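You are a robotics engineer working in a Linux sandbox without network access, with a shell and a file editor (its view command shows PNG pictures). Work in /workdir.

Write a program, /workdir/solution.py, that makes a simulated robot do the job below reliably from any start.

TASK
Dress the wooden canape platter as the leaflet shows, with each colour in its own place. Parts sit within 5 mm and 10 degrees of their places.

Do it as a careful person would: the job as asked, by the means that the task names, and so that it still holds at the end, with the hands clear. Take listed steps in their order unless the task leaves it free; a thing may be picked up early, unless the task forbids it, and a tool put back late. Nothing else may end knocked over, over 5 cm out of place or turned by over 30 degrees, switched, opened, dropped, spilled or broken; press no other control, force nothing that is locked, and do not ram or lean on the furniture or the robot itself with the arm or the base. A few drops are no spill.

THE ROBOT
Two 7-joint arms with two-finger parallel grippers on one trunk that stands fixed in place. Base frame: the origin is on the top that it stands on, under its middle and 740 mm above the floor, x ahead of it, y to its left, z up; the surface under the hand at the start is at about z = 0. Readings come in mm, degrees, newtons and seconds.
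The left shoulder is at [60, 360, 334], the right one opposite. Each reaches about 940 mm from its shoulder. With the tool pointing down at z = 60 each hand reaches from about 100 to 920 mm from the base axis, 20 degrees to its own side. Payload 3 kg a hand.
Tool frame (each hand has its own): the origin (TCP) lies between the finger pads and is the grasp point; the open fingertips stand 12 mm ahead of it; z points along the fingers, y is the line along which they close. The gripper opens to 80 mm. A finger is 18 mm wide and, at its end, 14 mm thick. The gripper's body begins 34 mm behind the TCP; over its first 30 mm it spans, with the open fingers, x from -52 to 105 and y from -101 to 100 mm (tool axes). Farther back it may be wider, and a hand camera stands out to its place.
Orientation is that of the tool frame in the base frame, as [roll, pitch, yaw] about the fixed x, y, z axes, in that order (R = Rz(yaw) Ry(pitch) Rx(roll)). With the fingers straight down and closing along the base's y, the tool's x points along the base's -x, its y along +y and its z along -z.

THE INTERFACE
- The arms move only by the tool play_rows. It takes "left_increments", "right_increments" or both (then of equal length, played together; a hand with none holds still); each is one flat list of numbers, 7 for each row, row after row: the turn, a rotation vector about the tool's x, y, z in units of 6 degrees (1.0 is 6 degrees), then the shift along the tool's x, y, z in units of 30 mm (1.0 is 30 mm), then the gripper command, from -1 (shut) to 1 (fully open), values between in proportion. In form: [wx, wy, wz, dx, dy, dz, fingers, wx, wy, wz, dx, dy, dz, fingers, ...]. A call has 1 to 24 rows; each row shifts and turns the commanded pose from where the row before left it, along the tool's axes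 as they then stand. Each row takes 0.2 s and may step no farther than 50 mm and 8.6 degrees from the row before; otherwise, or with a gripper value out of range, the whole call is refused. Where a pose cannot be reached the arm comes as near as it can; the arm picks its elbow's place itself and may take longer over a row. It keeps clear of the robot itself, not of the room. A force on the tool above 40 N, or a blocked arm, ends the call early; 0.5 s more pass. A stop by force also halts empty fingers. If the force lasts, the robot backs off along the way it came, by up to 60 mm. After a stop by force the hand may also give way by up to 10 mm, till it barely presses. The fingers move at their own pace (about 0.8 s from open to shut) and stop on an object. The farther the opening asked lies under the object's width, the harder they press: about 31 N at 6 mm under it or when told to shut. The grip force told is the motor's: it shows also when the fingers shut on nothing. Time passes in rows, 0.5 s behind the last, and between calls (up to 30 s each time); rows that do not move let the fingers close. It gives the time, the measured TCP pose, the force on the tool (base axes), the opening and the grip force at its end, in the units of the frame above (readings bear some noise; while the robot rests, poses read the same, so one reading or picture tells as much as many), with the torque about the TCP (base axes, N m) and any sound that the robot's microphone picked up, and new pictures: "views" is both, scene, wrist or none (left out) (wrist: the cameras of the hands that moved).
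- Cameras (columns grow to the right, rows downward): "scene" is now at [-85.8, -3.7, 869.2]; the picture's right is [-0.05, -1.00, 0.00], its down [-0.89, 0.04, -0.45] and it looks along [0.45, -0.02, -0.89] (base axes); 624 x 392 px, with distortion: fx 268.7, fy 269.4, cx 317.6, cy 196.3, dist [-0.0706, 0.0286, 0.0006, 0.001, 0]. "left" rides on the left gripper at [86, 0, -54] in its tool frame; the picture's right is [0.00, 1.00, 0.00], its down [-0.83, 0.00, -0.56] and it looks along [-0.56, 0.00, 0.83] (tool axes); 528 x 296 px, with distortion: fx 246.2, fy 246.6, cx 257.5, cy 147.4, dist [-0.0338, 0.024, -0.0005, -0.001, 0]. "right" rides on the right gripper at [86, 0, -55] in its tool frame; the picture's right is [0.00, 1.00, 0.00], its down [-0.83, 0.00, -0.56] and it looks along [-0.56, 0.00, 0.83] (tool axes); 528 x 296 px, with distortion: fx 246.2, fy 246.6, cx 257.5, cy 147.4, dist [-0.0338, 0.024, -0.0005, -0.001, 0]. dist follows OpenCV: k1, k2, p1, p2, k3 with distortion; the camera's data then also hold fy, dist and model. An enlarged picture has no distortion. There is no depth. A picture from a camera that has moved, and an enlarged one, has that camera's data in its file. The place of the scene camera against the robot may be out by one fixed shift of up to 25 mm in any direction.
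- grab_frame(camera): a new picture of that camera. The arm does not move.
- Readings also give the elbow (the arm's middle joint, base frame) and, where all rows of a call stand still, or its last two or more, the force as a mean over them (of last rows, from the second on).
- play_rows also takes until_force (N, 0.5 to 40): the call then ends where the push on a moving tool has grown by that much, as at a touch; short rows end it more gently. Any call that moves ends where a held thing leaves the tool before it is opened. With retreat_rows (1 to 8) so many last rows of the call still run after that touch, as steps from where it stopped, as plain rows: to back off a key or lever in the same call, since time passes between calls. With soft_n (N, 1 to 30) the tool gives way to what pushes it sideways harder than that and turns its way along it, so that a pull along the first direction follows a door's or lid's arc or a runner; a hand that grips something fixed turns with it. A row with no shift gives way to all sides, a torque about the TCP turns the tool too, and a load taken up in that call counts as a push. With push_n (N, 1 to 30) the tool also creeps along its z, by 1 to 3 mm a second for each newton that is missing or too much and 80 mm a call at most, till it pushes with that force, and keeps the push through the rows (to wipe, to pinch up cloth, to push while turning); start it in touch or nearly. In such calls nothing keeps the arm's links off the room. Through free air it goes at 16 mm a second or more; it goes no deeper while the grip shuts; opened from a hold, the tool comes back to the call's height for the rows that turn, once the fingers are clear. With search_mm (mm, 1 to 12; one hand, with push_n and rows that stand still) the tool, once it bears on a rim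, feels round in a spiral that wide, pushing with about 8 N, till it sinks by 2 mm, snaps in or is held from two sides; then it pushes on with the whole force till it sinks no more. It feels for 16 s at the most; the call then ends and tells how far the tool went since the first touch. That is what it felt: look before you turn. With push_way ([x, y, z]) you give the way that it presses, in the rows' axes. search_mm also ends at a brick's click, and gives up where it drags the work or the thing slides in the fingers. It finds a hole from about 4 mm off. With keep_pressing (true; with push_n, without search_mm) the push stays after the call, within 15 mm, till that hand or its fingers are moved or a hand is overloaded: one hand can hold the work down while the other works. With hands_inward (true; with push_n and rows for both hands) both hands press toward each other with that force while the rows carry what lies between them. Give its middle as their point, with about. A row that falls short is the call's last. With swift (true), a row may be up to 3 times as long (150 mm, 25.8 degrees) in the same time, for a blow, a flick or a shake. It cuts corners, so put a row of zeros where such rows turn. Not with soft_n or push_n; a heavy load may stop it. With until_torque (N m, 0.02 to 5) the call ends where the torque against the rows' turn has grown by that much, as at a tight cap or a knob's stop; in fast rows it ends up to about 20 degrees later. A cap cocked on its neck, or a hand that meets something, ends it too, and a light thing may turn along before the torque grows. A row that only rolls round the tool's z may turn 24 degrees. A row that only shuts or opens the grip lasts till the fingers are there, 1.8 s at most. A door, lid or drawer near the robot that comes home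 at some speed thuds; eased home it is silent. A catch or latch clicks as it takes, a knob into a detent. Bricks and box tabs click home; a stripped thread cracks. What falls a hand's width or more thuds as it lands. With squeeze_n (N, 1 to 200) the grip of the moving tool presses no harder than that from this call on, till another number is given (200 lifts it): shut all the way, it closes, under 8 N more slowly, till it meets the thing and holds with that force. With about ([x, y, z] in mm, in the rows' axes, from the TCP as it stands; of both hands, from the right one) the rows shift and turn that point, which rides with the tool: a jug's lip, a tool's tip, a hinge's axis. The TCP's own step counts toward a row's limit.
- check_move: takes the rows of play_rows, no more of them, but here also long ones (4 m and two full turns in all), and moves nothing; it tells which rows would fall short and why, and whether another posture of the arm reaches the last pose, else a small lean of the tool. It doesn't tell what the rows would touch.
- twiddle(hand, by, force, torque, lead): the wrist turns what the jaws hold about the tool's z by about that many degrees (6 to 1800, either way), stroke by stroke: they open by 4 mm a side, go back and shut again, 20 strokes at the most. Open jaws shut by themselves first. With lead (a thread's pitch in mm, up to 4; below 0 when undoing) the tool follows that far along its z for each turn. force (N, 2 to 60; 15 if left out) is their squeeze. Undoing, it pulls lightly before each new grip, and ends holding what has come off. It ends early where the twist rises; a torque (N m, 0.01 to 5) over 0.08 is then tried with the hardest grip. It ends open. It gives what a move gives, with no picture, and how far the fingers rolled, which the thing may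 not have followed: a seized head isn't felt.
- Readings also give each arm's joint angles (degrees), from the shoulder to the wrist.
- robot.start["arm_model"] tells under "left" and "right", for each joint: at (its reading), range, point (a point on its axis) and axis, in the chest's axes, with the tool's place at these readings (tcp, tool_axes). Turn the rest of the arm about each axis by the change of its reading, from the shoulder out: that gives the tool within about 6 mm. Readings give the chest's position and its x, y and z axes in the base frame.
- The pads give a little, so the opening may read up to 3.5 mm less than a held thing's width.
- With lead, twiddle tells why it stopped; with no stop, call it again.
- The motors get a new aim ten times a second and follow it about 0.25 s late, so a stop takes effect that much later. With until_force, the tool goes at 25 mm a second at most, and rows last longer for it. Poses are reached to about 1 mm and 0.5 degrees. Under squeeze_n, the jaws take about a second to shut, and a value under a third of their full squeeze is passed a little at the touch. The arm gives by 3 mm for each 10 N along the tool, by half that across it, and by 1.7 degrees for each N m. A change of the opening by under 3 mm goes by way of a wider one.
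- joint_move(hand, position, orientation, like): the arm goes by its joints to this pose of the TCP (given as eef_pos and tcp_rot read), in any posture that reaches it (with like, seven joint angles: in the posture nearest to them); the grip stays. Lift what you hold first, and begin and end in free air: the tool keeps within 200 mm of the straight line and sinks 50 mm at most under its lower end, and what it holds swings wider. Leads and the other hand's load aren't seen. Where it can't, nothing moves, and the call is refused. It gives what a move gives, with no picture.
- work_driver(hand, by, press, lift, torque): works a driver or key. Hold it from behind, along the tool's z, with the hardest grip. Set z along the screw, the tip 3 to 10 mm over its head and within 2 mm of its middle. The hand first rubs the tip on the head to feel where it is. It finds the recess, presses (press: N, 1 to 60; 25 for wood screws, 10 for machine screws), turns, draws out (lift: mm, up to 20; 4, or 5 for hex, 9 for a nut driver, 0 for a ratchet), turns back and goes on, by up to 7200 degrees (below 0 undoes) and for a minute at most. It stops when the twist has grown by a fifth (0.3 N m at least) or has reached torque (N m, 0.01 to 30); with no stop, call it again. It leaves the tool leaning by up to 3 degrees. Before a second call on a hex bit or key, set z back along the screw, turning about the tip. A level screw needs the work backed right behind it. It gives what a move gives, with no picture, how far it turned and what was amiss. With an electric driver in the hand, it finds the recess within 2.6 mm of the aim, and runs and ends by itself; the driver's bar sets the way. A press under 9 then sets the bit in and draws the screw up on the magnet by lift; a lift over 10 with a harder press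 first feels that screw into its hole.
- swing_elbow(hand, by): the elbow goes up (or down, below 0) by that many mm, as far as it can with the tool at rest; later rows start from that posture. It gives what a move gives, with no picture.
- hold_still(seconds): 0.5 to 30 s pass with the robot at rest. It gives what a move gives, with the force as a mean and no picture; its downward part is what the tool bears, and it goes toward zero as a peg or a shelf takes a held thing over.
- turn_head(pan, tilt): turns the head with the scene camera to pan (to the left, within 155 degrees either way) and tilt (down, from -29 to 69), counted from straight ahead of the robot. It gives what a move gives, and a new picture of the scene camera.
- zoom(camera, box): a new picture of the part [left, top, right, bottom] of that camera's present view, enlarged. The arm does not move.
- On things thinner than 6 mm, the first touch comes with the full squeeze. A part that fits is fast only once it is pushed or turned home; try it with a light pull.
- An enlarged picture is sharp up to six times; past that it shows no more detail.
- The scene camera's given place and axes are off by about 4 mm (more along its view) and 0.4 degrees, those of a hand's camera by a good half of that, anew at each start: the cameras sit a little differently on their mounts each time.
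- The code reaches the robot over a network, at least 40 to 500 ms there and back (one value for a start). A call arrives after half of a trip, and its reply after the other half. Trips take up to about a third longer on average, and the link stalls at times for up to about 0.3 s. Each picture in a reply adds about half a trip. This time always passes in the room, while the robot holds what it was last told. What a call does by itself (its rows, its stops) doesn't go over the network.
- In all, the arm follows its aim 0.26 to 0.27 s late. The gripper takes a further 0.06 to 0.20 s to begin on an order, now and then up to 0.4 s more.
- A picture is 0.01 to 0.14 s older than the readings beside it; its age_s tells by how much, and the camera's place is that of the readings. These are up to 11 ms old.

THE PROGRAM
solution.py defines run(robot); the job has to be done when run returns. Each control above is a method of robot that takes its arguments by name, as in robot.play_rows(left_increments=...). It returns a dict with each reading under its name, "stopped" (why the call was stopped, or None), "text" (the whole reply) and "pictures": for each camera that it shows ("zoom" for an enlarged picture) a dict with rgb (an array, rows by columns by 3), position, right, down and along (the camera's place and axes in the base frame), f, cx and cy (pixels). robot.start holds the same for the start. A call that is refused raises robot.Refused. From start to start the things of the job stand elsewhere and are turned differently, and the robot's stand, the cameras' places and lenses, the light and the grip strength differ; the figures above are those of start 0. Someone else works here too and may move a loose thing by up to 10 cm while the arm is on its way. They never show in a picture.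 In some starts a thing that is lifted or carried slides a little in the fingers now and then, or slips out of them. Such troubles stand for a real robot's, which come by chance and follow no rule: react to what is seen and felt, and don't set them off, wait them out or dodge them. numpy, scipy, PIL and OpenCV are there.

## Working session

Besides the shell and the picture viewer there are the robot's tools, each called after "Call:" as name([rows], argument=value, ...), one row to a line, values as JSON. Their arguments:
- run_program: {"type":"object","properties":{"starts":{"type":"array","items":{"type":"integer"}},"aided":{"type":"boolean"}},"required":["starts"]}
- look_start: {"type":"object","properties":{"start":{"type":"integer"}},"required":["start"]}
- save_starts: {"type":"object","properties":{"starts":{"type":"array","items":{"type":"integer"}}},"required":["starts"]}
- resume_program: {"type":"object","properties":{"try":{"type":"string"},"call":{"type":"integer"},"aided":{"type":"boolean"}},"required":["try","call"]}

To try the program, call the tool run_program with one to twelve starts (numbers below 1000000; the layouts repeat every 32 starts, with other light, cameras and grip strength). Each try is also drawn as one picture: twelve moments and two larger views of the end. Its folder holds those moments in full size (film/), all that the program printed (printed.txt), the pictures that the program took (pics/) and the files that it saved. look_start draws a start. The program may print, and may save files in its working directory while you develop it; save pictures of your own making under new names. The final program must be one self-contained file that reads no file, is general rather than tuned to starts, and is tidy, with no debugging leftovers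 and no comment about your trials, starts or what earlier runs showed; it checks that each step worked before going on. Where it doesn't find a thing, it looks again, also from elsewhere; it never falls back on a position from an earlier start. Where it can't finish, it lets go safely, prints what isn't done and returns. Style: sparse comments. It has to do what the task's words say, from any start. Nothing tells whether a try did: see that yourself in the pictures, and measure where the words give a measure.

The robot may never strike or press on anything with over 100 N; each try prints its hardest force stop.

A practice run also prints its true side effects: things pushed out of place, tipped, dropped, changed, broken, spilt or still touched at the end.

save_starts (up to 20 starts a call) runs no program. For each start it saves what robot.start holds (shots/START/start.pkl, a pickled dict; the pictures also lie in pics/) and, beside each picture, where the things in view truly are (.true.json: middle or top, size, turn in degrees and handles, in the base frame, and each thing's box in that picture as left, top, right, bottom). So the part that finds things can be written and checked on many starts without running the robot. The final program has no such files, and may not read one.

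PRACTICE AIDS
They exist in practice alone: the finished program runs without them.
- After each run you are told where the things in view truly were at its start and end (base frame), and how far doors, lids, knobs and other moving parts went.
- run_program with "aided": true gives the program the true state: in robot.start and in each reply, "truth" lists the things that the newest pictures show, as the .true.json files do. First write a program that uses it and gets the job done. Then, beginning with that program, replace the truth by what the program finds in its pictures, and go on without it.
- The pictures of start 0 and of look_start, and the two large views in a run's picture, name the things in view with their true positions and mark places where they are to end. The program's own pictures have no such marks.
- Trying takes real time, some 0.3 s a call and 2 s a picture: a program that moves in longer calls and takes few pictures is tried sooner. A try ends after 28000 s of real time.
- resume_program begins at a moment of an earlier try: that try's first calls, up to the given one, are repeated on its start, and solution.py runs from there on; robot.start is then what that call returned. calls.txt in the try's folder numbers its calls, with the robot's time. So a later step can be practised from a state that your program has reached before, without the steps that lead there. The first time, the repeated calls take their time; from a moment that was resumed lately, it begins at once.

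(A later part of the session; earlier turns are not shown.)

Call:
run_program(starts=[191,135,184,190,170], aided=true)

```text
start 191: the program ran to its end; ended at 134 s after 58 calls; force stops 0; side effects: none; picture: runs/043_start191/film.png
truly, at the start (base frame, mm): canape platter middle [273.0, -158.0, 24.0], turned 0.0 degrees; tart shell middle [597.0, 265.0, 8.0], turned 177.0 degrees; beetroot cup middle [299.0, -28.0, 11.0], turned -148.0 degrees; mozzarella pearl middle [327.0, -526.0, 11.0], turned 131.0 degrees; salmon cone middle [413.0, -11.0, 11.0], turned 49.0 degrees; tart shell middle [531.0, -49.0, 8.0], turned 42.0 degrees; cucumber cup middle [380.0, -300.0, 15.0], turned -109.0 degrees; avocado cone middle [319.0, 206.0, 16.0], turned 128.0 degrees; tart shell middle [229.0, 281.0, 8.0], turned -29.0 degrees; beetroot cup middle [481.0, -194.0, 11.0], turned -86.0 degrees; mozzarella pearl middle [207.0, -319.0, 11.0], turned 135.0 degrees; avocado cone middle [675.0, 177.0, 11.0], turned 29.0 degrees; tart shell middle [255.0, 148.0, 12.0], turned 134.0 degrees; cucumber cup middle [551.0, -352.0, 11.0], turned 3.0 degrees; cherry tomato middle [481.0, -252.0, 11.0], turned -5.0 degrees; salmon cone middle [557.0, -184.0, 11.0], turned -180.0 degrees
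truly, at the end (base frame, mm): canape platter middle [273.0, -158.0, 24.0], turned 0.0 degrees; tart shell middle [597.0, 265.0, 8.0], turned 177.0 degrees; beetroot cup middle [299.0, -28.0, 11.0], turned -148.0 degrees; mozzarella pearl middle [327.0, -526.0, 11.0], turned 131.0 degrees; salmon cone middle [413.0, -11.0, 11.0], turned 49.0 degrees; tart shell middle [531.0, -49.0, 8.0], turned 42.0 degrees; cucumber cup middle [380.0, -300.0, 15.0], turned -109.0 degrees; cherry tomato middle [367.0, 57.0, 11.0], turned 58.0 degrees; avocado cone middle [319.0, 206.0, 16.0], turned 128.0 degrees; tart shell middle [229.0, 281.0, 8.0], turned -29.0 degrees; beetroot cup middle [481.0, -194.0, 11.0], turned -86.0 degrees; mozzarella pearl middle [207.0, -319.0, 11.0], turned 135.0 degrees; avocado cone middle [675.0, 177.0, 11.0], turned 29.0 degrees; tart shell middle [255.0, 148.0, 12.0], turned 134.0 degrees; cucumber cup middle [551.0, -352.0, 11.0], turned 3.0 degrees; cherry tomato middle [481.0, -252.0, 11.0], turned -5.0 degrees
Not done: the platter lacks tart, tart, tart, tart, beetroot, cucumber, beetroot, cucumber, mozzarella, tomato, mozzarella, tomato, salmon, avocado, avocado, salmon.

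start 135: the program ran to its end; ended at 80 s after 38 calls; force stops 0; side effects: none; picture: runs/043_start135/film.png
truly, at the start (base frame, mm): canape platter middle [368.0, -78.0, 24.0], turned 150.0 degrees; tart shell middle [493.0, 318.0, 8.0], turned 145.0 degrees; beetroot cup middle [450.0, -256.0, 15.0], turned -11.0 degrees; mozzarella pearl middle [381.0, -471.0, 11.0], turned -20.0 degrees; salmon cone middle [387.0, 105.0, 11.0], turned -67.0 degrees; tart shell middle [321.0, 178.0, 12.0], turned 105.0 degrees; cucumber cup middle [495.0, -439.0, 11.0], turned -119.0 degrees; avocado cone middle [590.0, 276.0, 11.0], turned -158.0 degrees; tart shell middle [236.0, 306.0, 12.0], turned -45.0 degrees; beetroot cup middle [619.0, -290.0, 11.0], turned -145.0 degrees; mozzarella pearl middle [404.0, -416.0, 11.0], turned 126.0 degrees; avocado cone middle [468.0, 113.0, 11.0], turned -52.0 degrees; tart shell middle [321.0, 291.0, 12.0], turned 145.0 degrees; cucumber cup middle [142.0, -233.0, 11.0], turned 134.0 degrees; cherry tomato middle [480.0, -340.0, 15.0], turned 90.0 degrees; salmon cone middle [463.0, 168.0, 49.0], turned 90.0 degrees
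truly, at the end (base frame, mm): canape platter middle [368.0, -78.0, 24.0], turned 150.0 degrees; tart shell middle [493.0, 318.0, 8.0], turned 145.0 degrees; beetroot cup middle [450.0, -256.0, 15.0], turned -11.0 degrees; mozzarella pearl middle [381.0, -471.0, 11.0], turned -20.0 degrees; salmon cone middle [387.0, 105.0, 11.0], turned -67.0 degrees; tart shell middle [321.0, 178.0, 12.0], turned 105.0 degrees; cucumber cup middle [495.0, -439.0, 11.0], turned -119.0 degrees; cherry tomato middle [194.0, -160.0, 11.0], turned 29.0 degrees; avocado cone middle [590.0, 276.0, 11.0], turned -158.0 degrees; tart shell middle [236.0, 306.0, 12.0], turned -45.0 degrees; beetroot cup middle [619.0, -290.0, 11.0], turned -145.0 degrees; mozzarella pearl middle [404.0, -416.0, 11.0], turned 126.0 degrees; avocado cone middle [468.0, 113.0, 11.0], turned -52.0 degrees; tart shell middle [321.0, 291.0, 12.0], turned 145.0 degrees; cucumber cup middle [142.0, -233.0, 11.0], turned 134.0 degrees; cherry tomato middle [480.0, -340.0, 15.0], turned 90.0 degrees
Not done: the platter lacks tart, tart, tart, tart, beetroot, cucumber, beetroot, cucumber, mozzarella, tomato, mozzarella, tomato, salmon, avocado, avocado, salmon.

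start 184: the program ran to its end; ended at 168 s after 67 calls; force stops 0; side effects: none; picture: runs/043_start184/film.png
truly, at the start (base frame, mm): canape platter middle [263.0, -6.0, 24.0], turned 166.0 degrees; tart shell middle [277.0, 399.0, 8.0], turned -172.0 degrees; beetroot cup middle [487.0, -272.0, 15.0], turned -24.0 degrees; mozzarella pearl middle [340.0, -413.0, 11.0], turned 137.0 degrees; salmon cone middle [489.0, 175.0, 11.0], turned 82.0 degrees; tart shell middle [293.0, 261.0, 12.0], turned -155.0 degrees; cucumber cup middle [651.0, -298.0, 11.0], turned -171.0 degrees; cherry tomato middle [514.0, -117.0, 11.0], turned -131.0 degrees; avocado cone middle [491.0, 86.0, 11.0], turned 34.0 degrees; tart shell middle [145.0, 211.0, 8.0], turned 120.0 degrees; beetroot cup middle [411.0, -275.0, 15.0], turned -111.0 degrees; mozzarella pearl middle [275.0, -377.0, 11.0], turned 34.0 degrees; avocado cone middle [531.0, -9.0, 11.0], turned -15.0 degrees; tart shell middle [413.0, 152.0, 8.0], turned -178.0 degrees; cucumber cup middle [436.0, -383.0, 11.0], turned 36.0 degrees; cherry tomato middle [203.0, -259.0, 11.0], turned 98.0 degrees
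truly, at the end (base frame, mm): canape platter middle [263.0, -6.0, 24.0], turned 166.0 degrees; tart shell middle [277.0, 399.0, 8.0], turned -172.0 degrees; beetroot cup middle [487.0, -272.0, 15.0], turned -24.0 degrees; mozzarella pearl middle [340.0, -413.0, 11.0], turned 137.0 degrees; salmon cone middle [210.0, -160.0, 11.0], turned 54.0 degrees; tart shell middle [293.0, 261.0, 12.0], turned -155.0 degrees; cucumber cup middle [651.0, -298.0, 11.0], turned -171.0 degrees; cherry tomato middle [514.0, -117.0, 11.0], turned -131.0 degrees; avocado cone middle [491.0, 86.0, 11.0], turned 34.0 degrees; tart shell middle [145.0, 211.0, 8.0], turned 120.0 degrees; beetroot cup middle [411.0, -275.0, 15.0], turned -111.0 degrees; mozzarella pearl middle [275.0, -377.0, 11.0], turned 34.0 degrees; avocado cone middle [531.0, -9.0, 11.0], turned -15.0 degrees; tart shell middle [413.0, 152.0, 8.0], turned -178.0 degrees; cucumber cup middle [436.0, -383.0, 11.0], turned 36.0 degrees; cherry tomato middle [203.0, -259.0, 11.0], turned 98.0 degrees
the fingers do not get down to the salmon
Not done: the platter lacks tart, tart, tart, tart, beetroot, cucumber, beetroot, cucumber, mozzarella, tomato, mozzarella, tomato, salmon, avocado, avocado, salmon.

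start 190: the program ran to its end; ended at 307 s after 122 calls; force stops 0; side effects: none; picture: runs/043_start190/film.png
truly, at the start (base frame, mm): canape platter middle [390.0, 0.0, 24.0], turned -90.0 degrees; tart shell middle [193.0, -83.0, 8.0], turned -61.0 degrees; beetroot cup middle [275.0, -15.0, 11.0], turned -167.0 degrees; mozzarella pearl middle [286.0, -426.0, 11.0], turned -43.0 degrees; salmon cone middle [207.0, 97.0, 11.0], turned 154.0 degrees; tart shell middle [255.0, 410.0, 8.0], turned -91.0 degrees; cucumber cup middle [344.0, -300.0, 15.0], turned 51.0 degrees; cherry tomato middle [534.0, -138.0, 11.0], turned 10.0 degrees; avocado cone middle [650.0, 291.0, 11.0], turned -85.0 degrees; tart shell middle [567.0, 358.0, 8.0], turned 131.0 degrees; beetroot cup middle [281.0, -149.0, 11.0], turned 46.0 degrees; mozzarella pearl middle [166.0, -161.0, 11.0], turned -135.0 degrees; avocado cone middle [498.0, 86.0, 11.0], turned -167.0 degrees; tart shell middle [510.0, 0.0, 8.0], turned 51.0 degrees; cucumber cup middle [615.0, -253.0, 11.0], turned -75.0 degrees; cherry tomato middle [544.0, -78.0, 11.0], turned 94.0 degrees
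truly, at the end (base frame, mm): canape platter middle [390.0, 0.0, 24.0], turned -90.0 degrees; tart shell middle [193.0, -83.0, 8.0], turned -61.0 degrees; beetroot cup middle [275.0, -15.0, 11.0], turned -167.0 degrees; mozzarella pearl middle [286.0, -426.0, 11.0], turned -43.0 degrees; salmon cone middle [207.0, 97.0, 11.0], turned 154.0 degrees; tart shell middle [255.0, 410.0, 8.0], turned -91.0 degrees; cucumber cup middle [344.0, -300.0, 15.0], turned 51.0 degrees; cherry tomato middle [534.0, -138.0, 11.0], turned 10.0 degrees; avocado cone middle [650.0, 291.0, 11.0], turned -85.0 degrees; tart shell middle [567.0, 358.0, 8.0], turned 131.0 degrees; beetroot cup middle [281.0, -149.0, 11.0], turned 46.0 degrees; mozzarella pearl middle [166.0, -161.0, 11.0], turned -135.0 degrees; avocado cone middle [499.0, 85.0, 11.0], turned -166.0 degrees; tart shell middle [510.0, 0.0, 8.0], turned 51.0 degrees; cucumber cup middle [615.0, -253.0, 11.0], turned -75.0 degrees; cherry tomato middle [544.0, -78.0, 11.0], turned 94.0 degrees
the fingers do not get down to the salmon
the fingers do not get down to the salmon
the fingers do not get down to the salmon
the fingers do not get down to the salmon
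the fingers do not get down to the salmon
Not done: the platter lacks tart, tart, tart, tart, beetroot, cucumber, beetroot, cucumber, mozzarella, tomato, mozzarella, tomato, salmon, avocado, avocado, salmon.

start 170: the program ran to its end; ended at 310 s after 116 calls; force stops 0; side effects: none; picture: runs/043_start170/film.png
truly, at the start (base frame, mm): canape platter middle [386.0, 7.0, 24.0], turned -90.0 degrees; tart shell middle [247.0, 95.0, 8.0], turned -123.0 degrees; beetroot cup middle [283.0, -307.0, 15.0], turned 41.0 degrees; mozzarella pearl middle [372.0, -431.0, 11.0], turned -28.0 degrees; salmon cone middle [648.0, 280.0, 11.0], turned 134.0 degrees; tart shell middle [149.0, 215.0, 8.0], turned 29.0 degrees; cucumber cup middle [253.0, -104.0, 11.0], turned -98.0 degrees; cherry tomato middle [185.0, -202.0, 11.0], turned 15.0 degrees; avocado cone middle [550.0, 382.0, 11.0], turned 163.0 degrees; tart shell middle [437.0, 373.0, 8.0], turned -2.0 degrees; beetroot cup middle [239.0, 4.0, 11.0], turned -158.0 degrees; mozzarella pearl middle [368.0, -374.0, 11.0], turned 23.0 degrees; avocado cone middle [547.0, 180.0, 11.0], turned -46.0 degrees; tart shell middle [515.0, 67.0, 8.0], turned -98.0 degrees; cucumber cup middle [335.0, -203.0, 15.0], turned 40.0 degrees; cherry tomato middle [458.0, -415.0, 11.0], turned 82.0 degrees
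truly, at the end (base frame, mm): canape platter middle [386.0, 7.0, 24.0], turned -90.0 degrees; tart shell middle [247.0, 95.0, 8.0], turned -123.0 degrees; beetroot cup middle [283.0, -307.0, 15.0], turned 41.0 degrees; mozzarella pearl middle [372.0, -431.0, 11.0], turned -28.0 degrees; salmon cone middle [648.0, 280.0, 11.0], turned 134.0 degrees; tart shell middle [149.0, 215.0, 8.0], turned 29.0 degrees; cucumber cup middle [253.0, -104.0, 11.0], turned -98.0 degrees; cherry tomato middle [185.0, -202.0, 11.0], turned 15.0 degrees; avocado cone middle [550.0, 382.0, 11.0], turned 163.0 degrees; tart shell middle [437.0, 373.0, 8.0], turned -2.0 degrees; beetroot cup middle [239.0, 4.0, 11.0], turned -158.0 degrees; mozzarella pearl middle [368.0, -374.0, 11.0], turned 23.0 degrees; avocado cone middle [557.0, 172.0, 11.0], turned -47.0 degrees; tart shell middle [515.0, 67.0, 8.0], turned -98.0 degrees; cucumber cup middle [335.0, -203.0, 15.0], turned 40.0 degrees; cherry tomato middle [458.0, -415.0, 11.0], turned 82.0 degrees
the fingers do not get down to the avocado
the fingers do not get down to the avocado
the fingers do not get down to the avocado
the fingers do not get down to the avocado
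the fingers do not get down to the avocado
the fingers do not get down to the avocado
Not done: the platter lacks tart, tart, tart, tart, beetroot, cucumber, beetroot, cucumber, mozzarella, tomato, mozzarella, tomato, salmon, avocado, avocado, salmon.
```

```bash
cd /workdir && for r in 043_start190 043_start170 043_start184; do echo == $r; cut -c1-200 runs/$r/log.txt; done; ls runs | grep ^032
```

```text
== 043_start190
[24s v3] platter [388.9  -0.4 -89.9] 0.8 1.7807550783068957
[34s v5] leaflet 0 [581.2   0.1   0.3] [ 0.3 -0.2 -0. ] 0.3333333333333333
[34s v5] rather roll 75.2 [ -7.3 -32.2   0. ]
[34s v5] plan salmon right [486.3 180.1  11.2] (np.float64(-2.4), True, array([   0.,    0., -100.]), 0)
[61s v5] lowered [ 0.2  0.3 -0.3] False
[65s v5] touched [0.4 0.3 1.8]
[68s v5] pressed [-0.8  0.4  1.9] [-0.6, 0.6, 1.3]
[70s v5] rolled [ -4.  -15.1   1.8] [-0.3, 0.3, 2.4]
[82s v6] leaflet 0 [581.2   0.1   0.3] [ 0.5  0.  -0. ] 0.25
[82s v6] rather roll 32.2 None
[82s v6] plan salmon right [482.5 168.7  11.5] (np.float64(32.2), False, array([-39.,  24., -89.]), 49)
[93s v7] hover salmon right [482.4 167.8  11.6] tilt 79.4 yaw -16.6 score 0.96  
[102s v7] lowered [ 0.8 -0.6  7.2] True
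[108s v7] lowered [-0.7  0.5  7.5] True
[109s v7] PRINT the fingers do not get down to the salmon
[118s v8] leaflet 0 [581.2   0.1   0.3] [ 0.5 -0.1 -0. ] 0.25
[118s v8] rather roll 45.7 None
[118s v8] plan salmon right [482.6 168.5  11.6] (np.float64(45.7), False, array([-22.,  17., -96.]), 39)
[130s v9] hover salmon right [482.5 168.5  11.6] tilt 79.6 yaw -16.3 score 0.94  
[136s v9] lowered [ 0.3  1.4 21.2] True
[140s v9] lowered [ 0.  -0.1 20.5] True
[142s v9] PRINT the fingers do not get down to the salmon
[151s v10] leaflet 0 [581.2   0.1   0.3] [ 0.4  0.  -0. ] 0.25
[151s v10] rather roll 48.1 None
[151s v10] plan salmon right [482.7 168.9  11.6] (np.float64(48.1), False, array([-18.,  16., -97.]), 49)
[163s v11] hover salmon right [482.5 168.6  11.8] tilt 79.4 yaw -16.9 score 0.98  
[170s v11] lowered [ 0.6  0.8 15.8] True
[174s v11] lowered [-0.5  0.8 15.7] True
[175s v11] PRINT the fingers do not get down to the salmon
[183s v12] leaflet 0 [581.2   0.1   0.3] [ 0.4  0.  -0. ] 0.25
[183s v12] rather roll 65.2 None
[183s v12] plan salmon right [482.6 168.6  11.5] (np.float64(65.2), False, array([  7.,  20., -98.]), 41)
[195s v13] hover salmon right [482.5 168.1  10.9] tilt 80.0 yaw -16.3 score 0.92  
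[201s v13] lowered [ 0.7  2.2 19. ] True
[205s v13] lowered [-0.3  0.2 18.6] True
[207s v13] PRINT the fingers do not get down to the salmon
[215s v14] leaflet 0 [581.2   0.1   0.3] [ 0.4 -0.2 -0. ] 0.3125
[215s v14] rather roll 65.9 None
[215s v14] plan salmon right [482.6 169.1  11.5] (np.float64(65.9), False, array([   2.,    4., -100.]), 49)
[230s v15] hover salmon right [482.2 168.   11.7] tilt 80.0 yaw -16.1 score 0.92  
[236s v15] lowered [ 1.5 -0.4 22.4] True
[241s v15] lowered [ 0.1  0.1 22.2] True
[242s v15] PRINT the fingers do not get down to the salmon
[250s v16] leaflet 0 [581.2   0.1   0.3] [ 0.5 -0.1 -0. ] 0.25
[250s v16] plan salmon right [482.6 168.5  11.4] (np.float64(24.4), True, array([  3.,  10., -99.]), 39)
[271s v17] hover salmon right [484.5 167.9  11.7] tilt 79.5 yaw -16.5 score 0.85  
[280s v17] lowered [ 0.6 -1.1  0. ] False
[282s v17] shut 30.4
[284s v17] aside [203.2  23.1  20.6]
[298s v17] lowered [-0.2  0.3  2.2] True
[307s v17] PRINT Not done: the platter lacks tart, tart, tart, tart, beetroot, cucumber, beetroot, cucumber, mozzarella, tomato, mozzarella, tomato, salmon, avocado, avocado, salmon.
[307s v17] real 355 cpu 104 MB 134
== 043_start170
[24s v3] platter [384.9   7.  -90. ] 0.76 1.6145311903024775
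[40s v5] leaflet 0 [582.4   2.7   0.2] [ 0.7 -0.1 -0. ] 0.5
[40s v5] rather roll 26.6 None
[40s v5] plan avocado left [548.  180.4  11.9] (np.float64(26.6), False, array([ 34.,  34., -87.]), 39)
[57s v6] hover avocado left [547.9 180.6  11.8] tilt 78.8 yaw -138.3 score 0.98 err [0.9 0.6 0.8] true tilt 80 yaw -46.0 
[63s v6] lowered [ 0.4 -0.4 20. ] True
[69s v6] lowered [ 0.3  0.1 19.8] True
[71s v6] PRINT the fingers do not get down to the avocado
[79s v7] leaflet 0 [582.4   2.7   0.2] [ 0.5 -0.1 -0. ] 0.5
[79s v7] rather roll 27.0 None
[79s v7] plan avocado left [547.8 180.8  12.3] (np.float64(27.0), False, array([ 16.,  18., -97.]), 39)
[94s v8] hover avocado left [548.1 180.6  12.1] tilt 79.1 yaw -138.3 score 0.98 err [1.1 0.6 1.1] true tilt 80 yaw -46.0 
[100s v8] lowered [ 0.4 -0.  20.5] True
[105s v8] lowered [ 0.1  0.1 20.2] True
[106s v8] PRINT the fingers do not get down to the avocado
[114s v9] leaflet 0 [582.4   2.7   0.2] [ 0.5 -0.1 -0. ] 0.5
[114s v9] rather roll 47.8 None
[114s v9] plan avocado left [547.3 180.6  12.1] (np.float64(47.8), False, array([ 50.,  36., -79.]), 49)
[127s v10] hover avocado left [547.9 179.9  12.4] tilt 78.4 yaw -137.8 score 0.94 err [ 0.9 -0.1  1.4] true tilt 80 yaw -46.0 
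[134s v10] lowered [-0.5 -1.4 11. ] True
[139s v10] lowered [ 0.6 -0.1 11.3] True
[140s v10] PRINT the fingers do not get down to the avocado
[148s v11] leaflet 0 [582.4   2.7   0.2] [ 0.5 -0.1 -0. ] 0.5
[148s v11] rather roll 46.5 None
[148s v11] plan avocado left [547.7 180.4  12.2] (np.float64(46.5), False, array([ 27.,  33., -90.]), 49)
[162s v12] hover avocado left [548.1 180.2  12.1] tilt 78.5 yaw -138.3 score 0.96 err [1.1 0.2 1.1] true tilt 80 yaw -46.0 
[169s v12] lowered [ 0.6  0.5 11.8] True
[175s v12] lowered [-0.4 -0.8 11.3] True
[176s v12] PRINT the fingers do not get down to the avocado
[187s v13] leaflet 0 [582.4   2.7   0.2] [ 0.5 -0.1 -0. ] 0.5
[187s v13] rather roll 48.4 None
[187s v13] plan avocado left [547.4 180.7  12. ] (np.float64(48.4), False, array([  3.,  28., -96.]), 49)
[201s v14] hover avocado left [546.1 179.2  11.9] tilt 79.3 yaw -138.4 score 0.83 err [-0.9 -0.8  0.9] true tilt 80 yaw -46.0 
[208s v14] lowered [ 0.7  0.5 11.4] True
[214s v14] lowered [-0.6 -0.  11. ] True
[215s v14] PRINT the fingers do not get down to the avocado
[226s v15] leaflet 0 [582.4   2.7   0.2] [ 0.4 -0.  -0. ] 0.42857142857142855
[226s v15] rather roll 55.4 [ 24.8 -21.7   0. ]
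[226s v15] plan avocado left [547.7 179.4  12.5] (np.float64(3.5), True, array([ 28., -24., -93.]), 0)
[257s v15] lowered [-0.5  0.2 -0.7] False
[262s v15] touched [ 0.4 -0.  -2.6]
[265s v15] pressed [ 0.3 -0.2 -0.2] [-1.4, -0.1, 3.0]
[268s v15] rolled [ 12.7 -11.1  -1.4] [0.6, 0.1, 0.6]
[282s v16] leaflet 0 [582.4   2.7   0.2] [ 0.3 -0.1 -0. ] 0.0
[282s v16] rather roll 89.7 None
[282s v16] plan avocado left [556.3 173.4  12.2] (np.float64(89.7), False, array([-14.,   2., -99.]), 66)
[294s v17] hover avocado left [555.7 172.3  12. ] tilt 79.3 yaw -126.3 score 0.96 err [-1.3  0.3  1. ] true tilt 80 yaw -47.0 
[300s v17] lowered [-0.8  0.3 21.6] True
[305s v17] lowered [ 0.1 -0.1 21.7] True
[306s v17] PRINT the fingers do not get down to the avocado
[310s v17] PRINT Not done: the platter lacks tart, tart, tart, tart, beetroot, cucumber, beetroot, cucumber, mozzarella, tomato, mozzarella, tomato, salmon, avocado, avocado, salmon.
[310s v17] real 347 cpu 99 MB 134
== 043_start184
[24s v3] platter [263.4  -6.1 165.3] 0.71 2.6622608598279314
[35s v5] leaflet 0 [582.7  -0.1  -0.1] [-0.2 -0.1  0. ] 0.7333333333333333
[35s v5] rather roll 56.3 [ -7.1 -32.2   0. ]
[35s v5] plan salmon right [487.6 176.   12.8] (np.float64(-4.1), True, array([   0.,    0., -100.]), 0)
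[64s v5] lowered [-0.  -0.1  1.2] False
[68s v5] touched [-0.7 -0.5 -0.4]
[71s v5] pressed [-0.  -0.6  0.7] [-0.3, 0.1, 2.6]
[74s v5] rolled [ -3.9 -17.3  -0.2] [-0.6, -0.8, 2.8]
[83s v6] leaflet 0 [582.5  -0.2  -0.1] [-0.4  0.1  0. ] 1.0
[83s v6] plan salmon right [484.2 164.2  12.8] (np.float64(11.5), True, array([-41.,  30., -86.]), 42)
[95s v7] hover salmon right [483.3 164.   13.7] tilt 78.5 yaw -15.9 score 0.90 err [-2.7 -0.   2.7] true tilt 80 yaw 84.0 
[101s v7] lowered [ 1.4  1.2 16.7] True
[106s v7] lowered [-0.2  0.9 13.3] True
[107s v7] PRINT the fingers do not get down to the salmon
[117s v8] leaflet 0 [582.1  -0.1  -0. ] [-0.1 -0.   0. ] 1.0
[117s v8] plan salmon right [484.4 163.9  12.6] (np.float64(13.1), True, array([  9.,  25., -96.]), 39)
[131s v9] hover salmon right [487.8 163.3  13.5] tilt 78.3 yaw -16.2 score 0.86 err [ 1.8 -0.7  2.5] true tilt 80 yaw 84.0 
[141s v9] lowered [ 0.1 -0.3  0.6] False
[142s v9] shut 30.5
[144s v9] aside [ 216.7 -169.5   22.7]
[159s v9] lowered [-0.7 -0.3  3.8] True
[168s v9] PRINT Not done: the platter lacks tart, tart, tart, tart, beetroot, cucumber, beetroot, cucumber, mozzarella, tomato, mozzarella, tomato, salmon, avocado, avocado, salmon.
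[168s v9] real 199 cpu 44 MB 134
032_start135
032_start170
032_start181
032_start184
032_start190
032_start191
```

```bash
cd /workdir && cat src/h_q_grasp.py
```

```text
# ---------------------------------------------------------------- planning a pick and a set-down

HOVER = 65
PAD = 3  # the middle of the pads lies this far ahead of the TCP
TURNS = turn("z", np.arange(0, 360, 10)[:, None])
DETOUR = 14  # the cost of putting a part aside and taking it up anew
FUTILE = 40  # the cost of a pose like one that has failed
STROKE = 33  # a fingertip goes this far to roll a part half as far


@dataclass(order=True)
class Hold:
    """How the fingers take a part: the tool's tilt from its axis, and where the middle of the pads lies."""
    cost: float
    tilt: float
    height: float
    shift: float = 0
    skew: float = 0
    lift: float = 0

    def width(self, part):
        """How wide the part is where the pads meet it."""
        if part.shape == "cone" and self.height < 56:
            return 2 * np.interp(self.height + 9, *part.profile.T)
        return part.width


@dataclass
class Stop:
    """A pose down among the things, and the posture that hovers over it."""
    cost: float
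    p: np.ndarray
    R: np.ndarray
    hover: np.ndarray
    opening: float = 0
    width: float = 0
    span: float = 0
    direct: bool = True
    stroke: np.ndarray = None


def standing_hold(part, tilt, shift, lift=0):
    """A hold on a tart, cup or ball with the pads no lower than its place on the platter lets them be."""
    cosine, sine, _ = heading(tilt)
    under = min((9 - shift * sine) / cosine, (9 + shift * cosine * np.sign(sine)) / max(abs(sine), 0.1))
    lowest = {"tart": 7, "cup": 14, "ball": 6}[part.shape]
    return Hold((tilt / 22) ** 2 + 0.6 * abs(shift) + lift, tilt, lowest + under, shift, lift=lift)


def cone_hold(tilt, height, skew):
    """A hold on a lying cone; at a tilt of 80 the tool is upright."""
    return Hold(abs(abs(tilt) - 55) / 30 + (tilt > 0) + abs(height - 56) / 7 + abs(skew) / 4,
                tilt, height, 3 * np.sign(tilt) * (abs(tilt) > 70), skew)


def steady_holds(part):
    """The holds from which a part can go straight into its place, best first."""
    if part.shape == "cone" and part.lying:
        return sorted(cone_hold(*way) for way in lattice([-50, -35, 35, 50, 65, 80, 95, -80], [56, 48, 62], [0, 9, -9]))
    if part.shape == "cone":
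        return [Hold(abs(tilt) / 20, tilt, 64) for tilt in (0, 15, -15, -30, 35, -45, 50)]
    ways = lattice([0, 14, -14, -26, 28, 42, -31, 53], [0, 4, -4, 7, -7])
    return sorted(standing_hold(part, tilt, shift) for tilt, shift in ways
                  if not part.lying and not (part.shape == "tart" and (shift or tilt > 45)))


def makeshift_holds(part):
    """The holds that get a part out of a tight place, or onto its foot, so that it can be taken up anew."""
    if part.shape == "cone" and part.lying:
        ways = lattice([-35, -50, -65, -80, -95, -108, 35, 50, 65, 80, 95, 110], [14, 25, 38, 56, 68], [0, 22, -22, 42, -42])
        return [Hold(abs(abs(tilt) - 75) / 15 + abs(height - 50) / 20 + abs(skew) / 8, tilt, height, 0, skew)
                for tilt, height, skew in ways if abs(tilt) < 90 + 0.55 * (height - 14) and (height > 14 or not skew)]
    if part.shape == "cone":
        return steady_holds(part)
    if part.lying:  # the tool leans so that it can right the part by leaning the other way
        fallen = angle(part.axis, UP)
        return [Hold(cost + lift, lean - np.sign(lean) * fallen, part.profile[-1, 0] / 2, lift=lift)
                for cost, lean in ((0, 48), (1, 40), (1, -28), (3, 28), (4, -18), (6, 14), (9, -1), (9, 1))
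                for lift in (0, 7, 12) if lift < 10 or fallen > 135]
    ways = lattice([0, 14, -14, -26, 28, 42, -31, 50, 53, 56], [0, 2, 4, -4, 7, -7], [0, 3, 6])
    return [standing_hold(part, tilt, shift, lift) for tilt, shift, lift in ways
            if not lift or (tilt > 45 and part.shape == "ball" and lift + shift < 9)]


def grips(part, hold):
    """The tool's poses for one hold, from every side that lets it point down."""
    frames = swing(UP, part.axis) @ TURNS
    R = frames @ turn("yx", [hold.tilt, hold.skew]) @ DOWN
    p = part.foot + hold.height * part.axis + hold.shift * frames[:, :, 0] + hold.lift * UP - PAD * R[:, :, 2]
    steep = (R[:, 2, 2] < -0.55) & (np.abs(R[:, 2, 1]) < 0.36)
    p, R = p[steep], R[steep]
    tips = carried(lattice([-9, 9], np.array([-1, 1]) * (hold.width(part) / 2 + 12), [12]), p, R)
    return p + np.maximum(max(part.bottom, 0) + 2.5 - tips[..., 2].min(1), 0)[:, None] * UP, R


def in_tool(part, p, R):
    return part.moved(R.T, -R.T @ p)


class Handler(Planner):
    def cramp(self, p, R, opening):
        """The cost of the straight way down to each pose; infinite where the hand would touch something."""
        cost = np.zeros(len(p))
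        for was, axes in self.world.blocked:
            alike = (length(p - was) < 20) & (np.abs(R[:, :, 1] @ axes[:, 1]) > 0.96) & (R[:, :, 2] @ axes[:, 2] > 0.98)
            cost += FUTILE * alike
        corner = p + R @ [-52, 0, -34]  # the robot keeps this corner of the gripper well away from the arms' feet
        tight = np.where(np.hypot(corner[:, 0] - 60, np.abs(corner[:, 1]) - 360) > 102, 0, np.inf)
        for lift in (0, 7, 20, 35, 50):
            free = np.isfinite(tight)
            room = self.hand_room(p[free] + lift * UP, R[free], opening, among=True)
            tight[free] = np.maximum(tight[free], np.where(room > 0.5, 5 * np.exp(-room / 4) * (lift > 0), np.inf))
        local = fingers(opening)
        room = (self.world.from_low(carried(local[:, :3], p, R), self.world.from_clutter, CLUTTER) - local[:, 3]).min(1)
        return cost + tight + 3 * ramp(room, 8, 2) + 5 * np.maximum(1 - room, 0)

    def best_stop(self, p, R, costs, near, limit=np.inf, **details):
        """The cheapest of these poses that the arm can take, if it costs less than limit; details has a row for each pose."""
        best, order = None, np.argsort(costs)
        for some in np.split(order, range(36, len(order), 36)):
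            some = some[costs[some] + 1 < limit]
            if not len(some):
                break
            q, cost = self.postures(p[some], R[some], near, tries=max(3, 24 // len(some)), rise=HOVER)
            cost += costs[some]
            k, j = cost.argmin(), some[cost.argmin()]
            if cost[k] < limit:
                hover = self.arm.solve(p[j:j + 1] + HOVER * UP, R[j:j + 1], q[k:k + 1], 8)[0][0]
                best, limit = Stop(cost[k], p[j], R[j], hover, **{name: rows[j] for name, rows in details.items()}), cost[k]
        return best

    def pick_up(self, part, holds, near, rough=None, limit=np.inf):
        """The best stop for any of these holds; rough tells how uneven the ground looks at given points."""
        poses = [grips(part, hold) for hold in holds]
        p, R = (np.concatenate(column) for column in zip(*poses))
        prices, widths, skews = np.repeat([(hold.cost, hold.width(part), np.radians(abs(hold.skew))) for hold in holds],
                                          [len(pose[0]) for pose in poses], 0).T
        spans = (widths + 18 * np.sin(skews)) / np.cos(skews)
        costs, openings = np.full(len(p), np.inf), np.zeros(len(p))
        for span in np.unique(spans):
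            some, usable = np.flatnonzero(spans == span), np.minimum(span + np.array([8, 15, 24]), 80)
            tight = np.array([self.cramp(p[some], R[some], opening) for opening in usable])
            tight[1:, np.isinf(tight[0])] = np.inf
            for cost, opening in zip(tight, usable if rough else ()):
                across = opening / 2 + np.array([0, 5, 10, 15])
                tips = carried(lattice([-9, -3, 3, 9], np.r_[across, -across], [12]), p[some], R[some])
                on_rim = ramp(np.abs(self.world.grid.look_up(self.world.from_tray, tips) + 5), 14, 9) * (tips[..., 2] < TRAY + 1)
                cost += (rough(tips) * (1 + 5 * on_rim)).mean(1)
            costs[some], openings[some] = tight.min(0), usable[tight.argmin(0)]
        return self.best_stop(p, R, costs + prices + 10 * R[:, 2, 1] ** 2, near, limit, opening=openings, width=widths, span=spans)

    def set_down(self, held, R, middle, near):
        """The best pose, turned from R in plan, that puts the held part's middle there or as little above as can be."""
        R, opening = TURNS @ R, held.width + 11
        p, costs = middle - R @ held.middle, np.full(len(R), np.inf)
        tips = carried(lattice([-9, 9], [-opening / 2 - 14, opening / 2 + 14], [12]), p, R)
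        least = max(self.world.ground(middle) + 1.5 - tips[..., 2].min(), 0)
        for drop in least + np.array([0, 1, 2, 3.5]):
            left = np.isinf(costs)
            p[left, 2] = (middle - R[left] @ held.middle)[:, 2] + drop
            costs[left] = self.cramp(p[left], R[left], opening) + (drop / 2) ** 2
        return self.best_stop(p, R, costs, near, opening=np.full(len(R), opening))

    def transfer(self, part, target, near, rough=None):
        """The best stop for picking up a part that is meant for target, with the cost of the whole way; or None."""
        best, limit = None, 2 * DETOUR
        for hold in steady_holds(part):
            first = hold.cost + 2.5 < limit and self.pick_up(part, [hold], near, rough, limit - 1)
            if first:
                held = in_tool(part, first.p, first.R)
                second = self.set_down(held, swing(held.axis, UP), target.middle, first.hover)
                if second and first.cost + second.cost < limit:
                    limit = first.cost + second.cost
                    best = replace(first, cost=limit)
        if limit > DETOUR + 2:
            first = self.pick_up(part, makeshift_holds(part), near, rough, limit - DETOUR if best else np.inf)
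            if first:
                return replace(first, cost=first.cost + DETOUR, direct=False)
        return best

    def amid(self, loose):
        """This planner in a world with other loose parts."""
        twin = copy(self)
        twin.world = copy(self.world)
        twin.world.loose = loose
        return twin

    def roll(self, part, near):
        """The best stop, in the middle of a fingertip's stroke, for rolling or dragging a part toward open ground; or None."""
        height = 62 if part.shape == "cone" else part.profile[-1, 0] / 2
        radius = np.interp(height, *part.profile.T)
        top = part.foot + height * part.axis + (radius if part.rolls else height) * UP
        reaches = {"tart": [0, -10, -16, -19], "cup": [12, 4, -3], "ball": [9, 4], "cone": [12.5]}[part.shape]  # past its middle
        sides = np.array([-97, 97] if part.shape == "cone" else [-90, 90]) + np.degrees(np.arctan2(part.axis[1], part.axis[0]))
        rest, options = self.amid([other for other in self.world.loose if other is not part]), []
        for bearing in sides if part.lying else np.arange(0, 360, 15):
            way = heading(bearing)
            gain = np.diff(rest.world.openness(np.array([top, top + way * STROKE / 2]))[1])[0]
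            for quarter, tilt, reach in lattice([0, 90, 180, 270], np.linspace(-29, 58, 13), reaches) if gain > 2 else ():
                R = turn("yz", [tilt, bearing + quarter]) @ DOWN
                tip = lattice([-9, 9], [-14, 14], [12]) @ R.T
                lowest = tip[tip[:, 2] < tip[:, 2].min() + 1]
                behind = ((lowest.mean(0) - lowest) @ way).max()
                cost = (tilt / 30) ** 2 + (reaches[0] - reach - gain) / 4
                options.append((top + (behind - reach) * way - lowest.mean(0), R, STROKE * way, cost))
        if not options:
            return None
        p, R, strokes, costs = map(np.array, zip(*options))
        costs += rest.cramp(p - 2 * UP, R, 0) / 2 + rest.cramp(p + strokes - 2 * UP, R, 0) / 4
        return self.best_stop(p + strokes / 2, R, costs, near, stroke=strokes)

    def aside(self, held, R, near):
        """A stop that puts the held part on bare table, well clear of everything and not far from the platter.

        The tool leans as in R, or as nearly so as the table lets it.
        """
        world, spots, hand = self.world, self.world.grid.points[::3, ::3].reshape(-1, 3), np.vstack([PALM, fingers(60)])
        ease = Rotation.from_rotvec(3 * unit(np.cross(R[:, 2], -UP)), degrees=True).as_matrix()
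        while R[2, 2] > -0.9 and (hand[:, :3] @ R[2] - hand[:, 3]).min() < held.moved(R, np.zeros(3)).bottom + 1:
            R = ease @ R
        part = held.moved(R, np.zeros(3))
        clear, worth = world.openness(spots)
        worth -= 0.12 * length(spots - [*world.platter[:2], 0]) + 0.2 * np.maximum(240 - spots[:, 0], 0)
        worth[clear < length(part.middle - part.foot) + 22] = -FAR
        for _ in range(8):
            k = worth.argmax()
            stop = worth[k] > -FAR and self.set_down(held, R, spots[k] + (part.middle[2] - part.bottom) * UP, near)
            if stop:
                return stop
            worth[length(spots - spots[k]) < 70] = -FAR
        raise Trouble("there is no free spot on the table")
```

```bash
cd /workdir && for r in 032_start190 032_start170; do echo == $r; cut -c1-200 runs/$r/log.txt; done; diff tmp/src_033/h_q_grasp.py src/h_q_grasp.py; cat tmp/sv.py | head -40
```

```text
== 032_start190
[25s v3] platter [388.9  -0.1 -89.9] 0.79 2.739333046310232
[53s v5] leaflet 0 [580.7  -0.8   0.3] [ 0.2 -0.1 -0. ] 0.26666666666666666
[53s v5] rather roll 75.1 [ -7.3 -32.2   0. ]
[53s v5] plan salmon right [486.5 180.1  11. ] (np.float64(-2.4), True, array([   0.,    0., -100.]), 0)
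[85s v6] hover salmon right [486.1 178.9  11.4] tilt 80.3 yaw -5.8 score 0.96  
[96s v6] lowered [0.5 0.4 9.7] True
[99s v6] pressed [ -3.6 -15.3   1.6] [-0.1, 0.1, 1.8]
[102s v6] rolled [ -6.6 -31.6   1.7] [-0.4, -0.7, 2.3]
[124s v7] leaflet 0 [580.7  -0.8   0.3] [ 0.3  0.1 -0. ] 0.25
[124s v7] rather roll 30.1 None
[124s v7] plan salmon right [482.5 168.4  11.8] (np.float64(30.1), False, array([-39.,  25., -89.]), 49)
[153s v8] hover salmon right [482.6 167.6  11.8] tilt 79.5 yaw -16.7 score 0.98  
[162s v8] lowered [ 0.5 -0.4  6.9] True
[168s v8] lowered [ 0.4 -0.6  6.8] True
[169s v8] PRINT the fingers do not get down to the salmon
[187s v9] leaflet 0 [580.7  -0.8   0.3] [ 0.3  0.1 -0. ] 0.16666666666666666
[187s v9] rather roll 46.6 None
[187s v9] plan salmon right [482.3 168.4  11.5] (np.float64(46.6), False, array([-18.,  16., -97.]), 49)
[216s v10] hover salmon right [482.6 167.7  11.7] tilt 79.4 yaw -16.8 score 0.96  
[222s v10] lowered [ 1.2 -1.4 17.4] True
[226s v10] lowered [ 0.6  1.1 16.1] True
[227s v10] PRINT the fingers do not get down to the salmon
[245s v11] leaflet 0 [580.7  -0.8   0.3] [ 0.2  0.2 -0. ] 0.25
[245s v11] plan salmon right [482.7 168.2  11.8] (np.float64(18.0), True, array([-45.,  22., -86.]), 39)
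[275s v12] hover salmon right [482.9 167.9  11.7] tilt 79.8 yaw -16.5 score 0.98  
[281s v12] lowered [ 1.7  1.3 20.8] True
[286s v12] lowered [-0.2  0.1 17.3] True
[287s v12] PRINT the fingers do not get down to the salmon
[306s v13] leaflet 0 [580.7  -0.8   0.3] [ 0.3  0.1 -0. ] 0.25
[306s v13] rather roll 28.0 None
[306s v13] plan salmon right [482.8 168.3  11.7] (np.float64(28.0), True, array([  4.,  10., -99.]), 39)
[341s v14] hover salmon right [484.5 167.7  11.7] tilt 79.3 yaw -16.6 score 0.79  
[347s v14] lowered [ 0.9 -0.7 17.8] True
[356s v14] lowered [-0.9 -0.3 -0.3] False
[357s v14] shut 30.2
[359s v14] aside [194.7  23.4  19.9]
[373s v14] lowered [-0.   0.3  2.7] True
[383s v14] PRINT Not done: the platter lacks tart, tart, tart, tart, beetroot, cucumber, beetroot, cucumber, mozzarella, tomato, mozzarella, tomato, salmon, avocado, avocado, salmon.
[383s v14] real 527 cpu 224 MB 133
== 032_start170
[27s v3] platter [384.6   7.2 -90. ] 0.76 1.320685714267318
[51s v5] leaflet 0 [582.2   2.5   0.2] [ 0.3 -0.2 -0. ] 0.5
[51s v5] rather roll 27.2 None
[51s v5] plan avocado left [545.9 180.7  13. ] (np.float64(27.2), False, array([ 35.,  34., -87.]), 39)
[88s v6] hover avocado left [547.9 180.5  12.3] tilt 79.1 yaw -138.2 score 0.98 err [0.9 0.5 1.3] true tilt 80 yaw -46.0 
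[95s v6] lowered [ 0.  -0.1 19.6] True
[101s v6] lowered [-0.3 -0.7 18.7] True
[103s v6] PRINT the fingers do not get down to the avocado
[120s v7] leaflet 0 [582.2   2.5   0.2] [ 0.4 -0.1 -0. ] 0.4166666666666667
[120s v7] rather roll 45.8 [ 24.9 -21.7   0. ]
[120s v7] plan avocado right [547.5 180.6  12.2] (np.float64(1.6), True, array([ 28., -24., -93.]), 0)
[152s v8] hover avocado right [548.1 179.7  11.9] tilt 78.3 yaw -138.3 score 0.69 err [ 1.1 -0.3  0.9] true tilt 80 yaw -46.0 
[168s v8] lowered [0.4 0.  5.7] True
[171s v8] pressed [ 13.5 -11.5   0.4] [0.1, -0.1, 0.0]
[174s v8] rolled [ 24.9 -21.8  -0.5] [0.1, 0.0, -0.1]
[193s v9] leaflet 0 [582.2   2.5   0.2] [ 0.2  0.  -0. ] 0.0
[193s v9] rather roll 74.4 None
[193s v9] plan avocado right [557.4 172.2  12.4] (np.float64(74.4), False, array([ -1.,  17., -99.]), 66)
[221s v10] hover avocado right [554.7 172.7  11.8] tilt 79.4 yaw -126.1 score 0.91 err [-1.3 -0.3  0.8] true tilt 80 yaw -46.0 
[228s v10] lowered [ 0.1  0.1 15.5] True
[233s v10] lowered [ 0.3 -0.2 15.4] True
[234s v10] PRINT the fingers do not get down to the avocado
[250s v11] leaflet 0 [582.2   2.5   0.2] [ 0.2 -0.2 -0. ] 0.5294117647058824
[250s v11] rather roll 32.3 None
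[250s v11] plan avocado left [555.3 174.   12.4] (np.float64(32.3), False, array([ 50.,  42., -76.]), 49)
[285s v12] hover avocado left [556.4 173.   12. ] tilt 79.3 yaw -125.6 score 0.96 err [ 0.4 -0.   1. ] true tilt 80 yaw -46.0 
[296s v12] lowered [-0.3  1.  -0.2] False
[298s v12] shut 31.4
[300s v12] aside [616.4 394.   21.7]
[321s v12] lowered [-0.3  0.7  2.5] True
[329s v12] PRINT Not done: the platter lacks tart, tart, tart, tart, beetroot, cucumber, beetroot, cucumber, mozzarella, tomato, mozzarella, tomato, salmon, avocado, avocado, salmon.
[329s v12] real 442 cpu 164 MB 131
191c191
<         """The best stop for rolling a part toward open ground with a fingertip on its top; or None."""
---
>         """The best stop, in the middle of a fingertip's stroke, for rolling or dragging a part toward open ground; or None."""
194c194,195
<         top = part.foot + height * part.axis + radius * UP
---
>         top = part.foot + height * part.axis + (radius if part.rolls else height) * UP
>         reaches = {"tart": [0, -10, -16, -19], "cup": [12, 4, -3], "ball": [9, 4], "cone": [12.5]}[part.shape]  # past its middle
197c198
<         for bearing in sides if part.lying else np.arange(0, 360, 30):
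---
>         for bearing in sides if part.lying else np.arange(0, 360, 15):
200c201
<             for quarter, tilt in lattice([0, 90, 180, 270], np.linspace(-29, 58, 13)) if gain > 2 else ():
---
>             for quarter, tilt, reach in lattice([0, 90, 180, 270], np.linspace(-29, 58, 13), reaches) if gain > 2 else ():
205c206,207
<                 options.append((top + (behind + 2 - radius) * way - lowest.mean(0), R, STROKE * way, (tilt / 30) ** 2 - gain / 4))
---
>                 cost = (tilt / 30) ** 2 + (reaches[0] - reach - gain) / 4
>                 options.append((top + (behind - reach) * way - lowest.mean(0), R, STROKE * way, cost))
209c211,212
<         return self.best_stop(p, R, costs + (rest.cramp(p - 2 * UP, R, 0) + rest.cramp(p + strokes - 2 * UP, R, 0)) / 4, near, stroke=strokes)
---
>         costs += rest.cramp(p - 2 * UP, R, 0) / 2 + rest.cramp(p + strokes - 2 * UP, R, 0) / 4
>         return self.best_stop(p + strokes / 2, R, costs, near, stroke=strokes)
# python tmp/sv.py run:idx,idx ...   shows views with noted outlines
exec(open('/workdir/tmp/dev.py').read())
ims=[]
for a in sys.argv[1:]:
    run,idx=a.split(':'); o=rawlog(run)
    for i in idx.split(','):
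        e=o['log'][int(i)]; v=mkview(e,e['hand'],e['mount'],e['tint']); im=v.rgb.copy()
        g=np.clip(110/np.median(im),1,2); im=np.clip(im*g,0,255).astype(np.uint8)
        im[(cv2.Canny(unpack(e).astype(np.uint8)*255,50,100)>0)]=(0,0,255)
        for what,kind,foot,axis in e.get('notes',[]):
            for P,T,I,k in part_outline(Part(kind,foot,axis),v):
                for p,t in zip(v.project(P),T):
                    if t.any() and 0<=p[0]<527 and 0<=p[1]<295: cv2.circle(im,(int(p[0]+.5),int(p[1]+.5)),1,(255,0,255) if what=='prior' else (0,255,255),-1)
        text(im,f'{run} {i} {e["hand"]}'); ims.append(im)
sheet(ims,3 if len(ims)>4 else 2)
```

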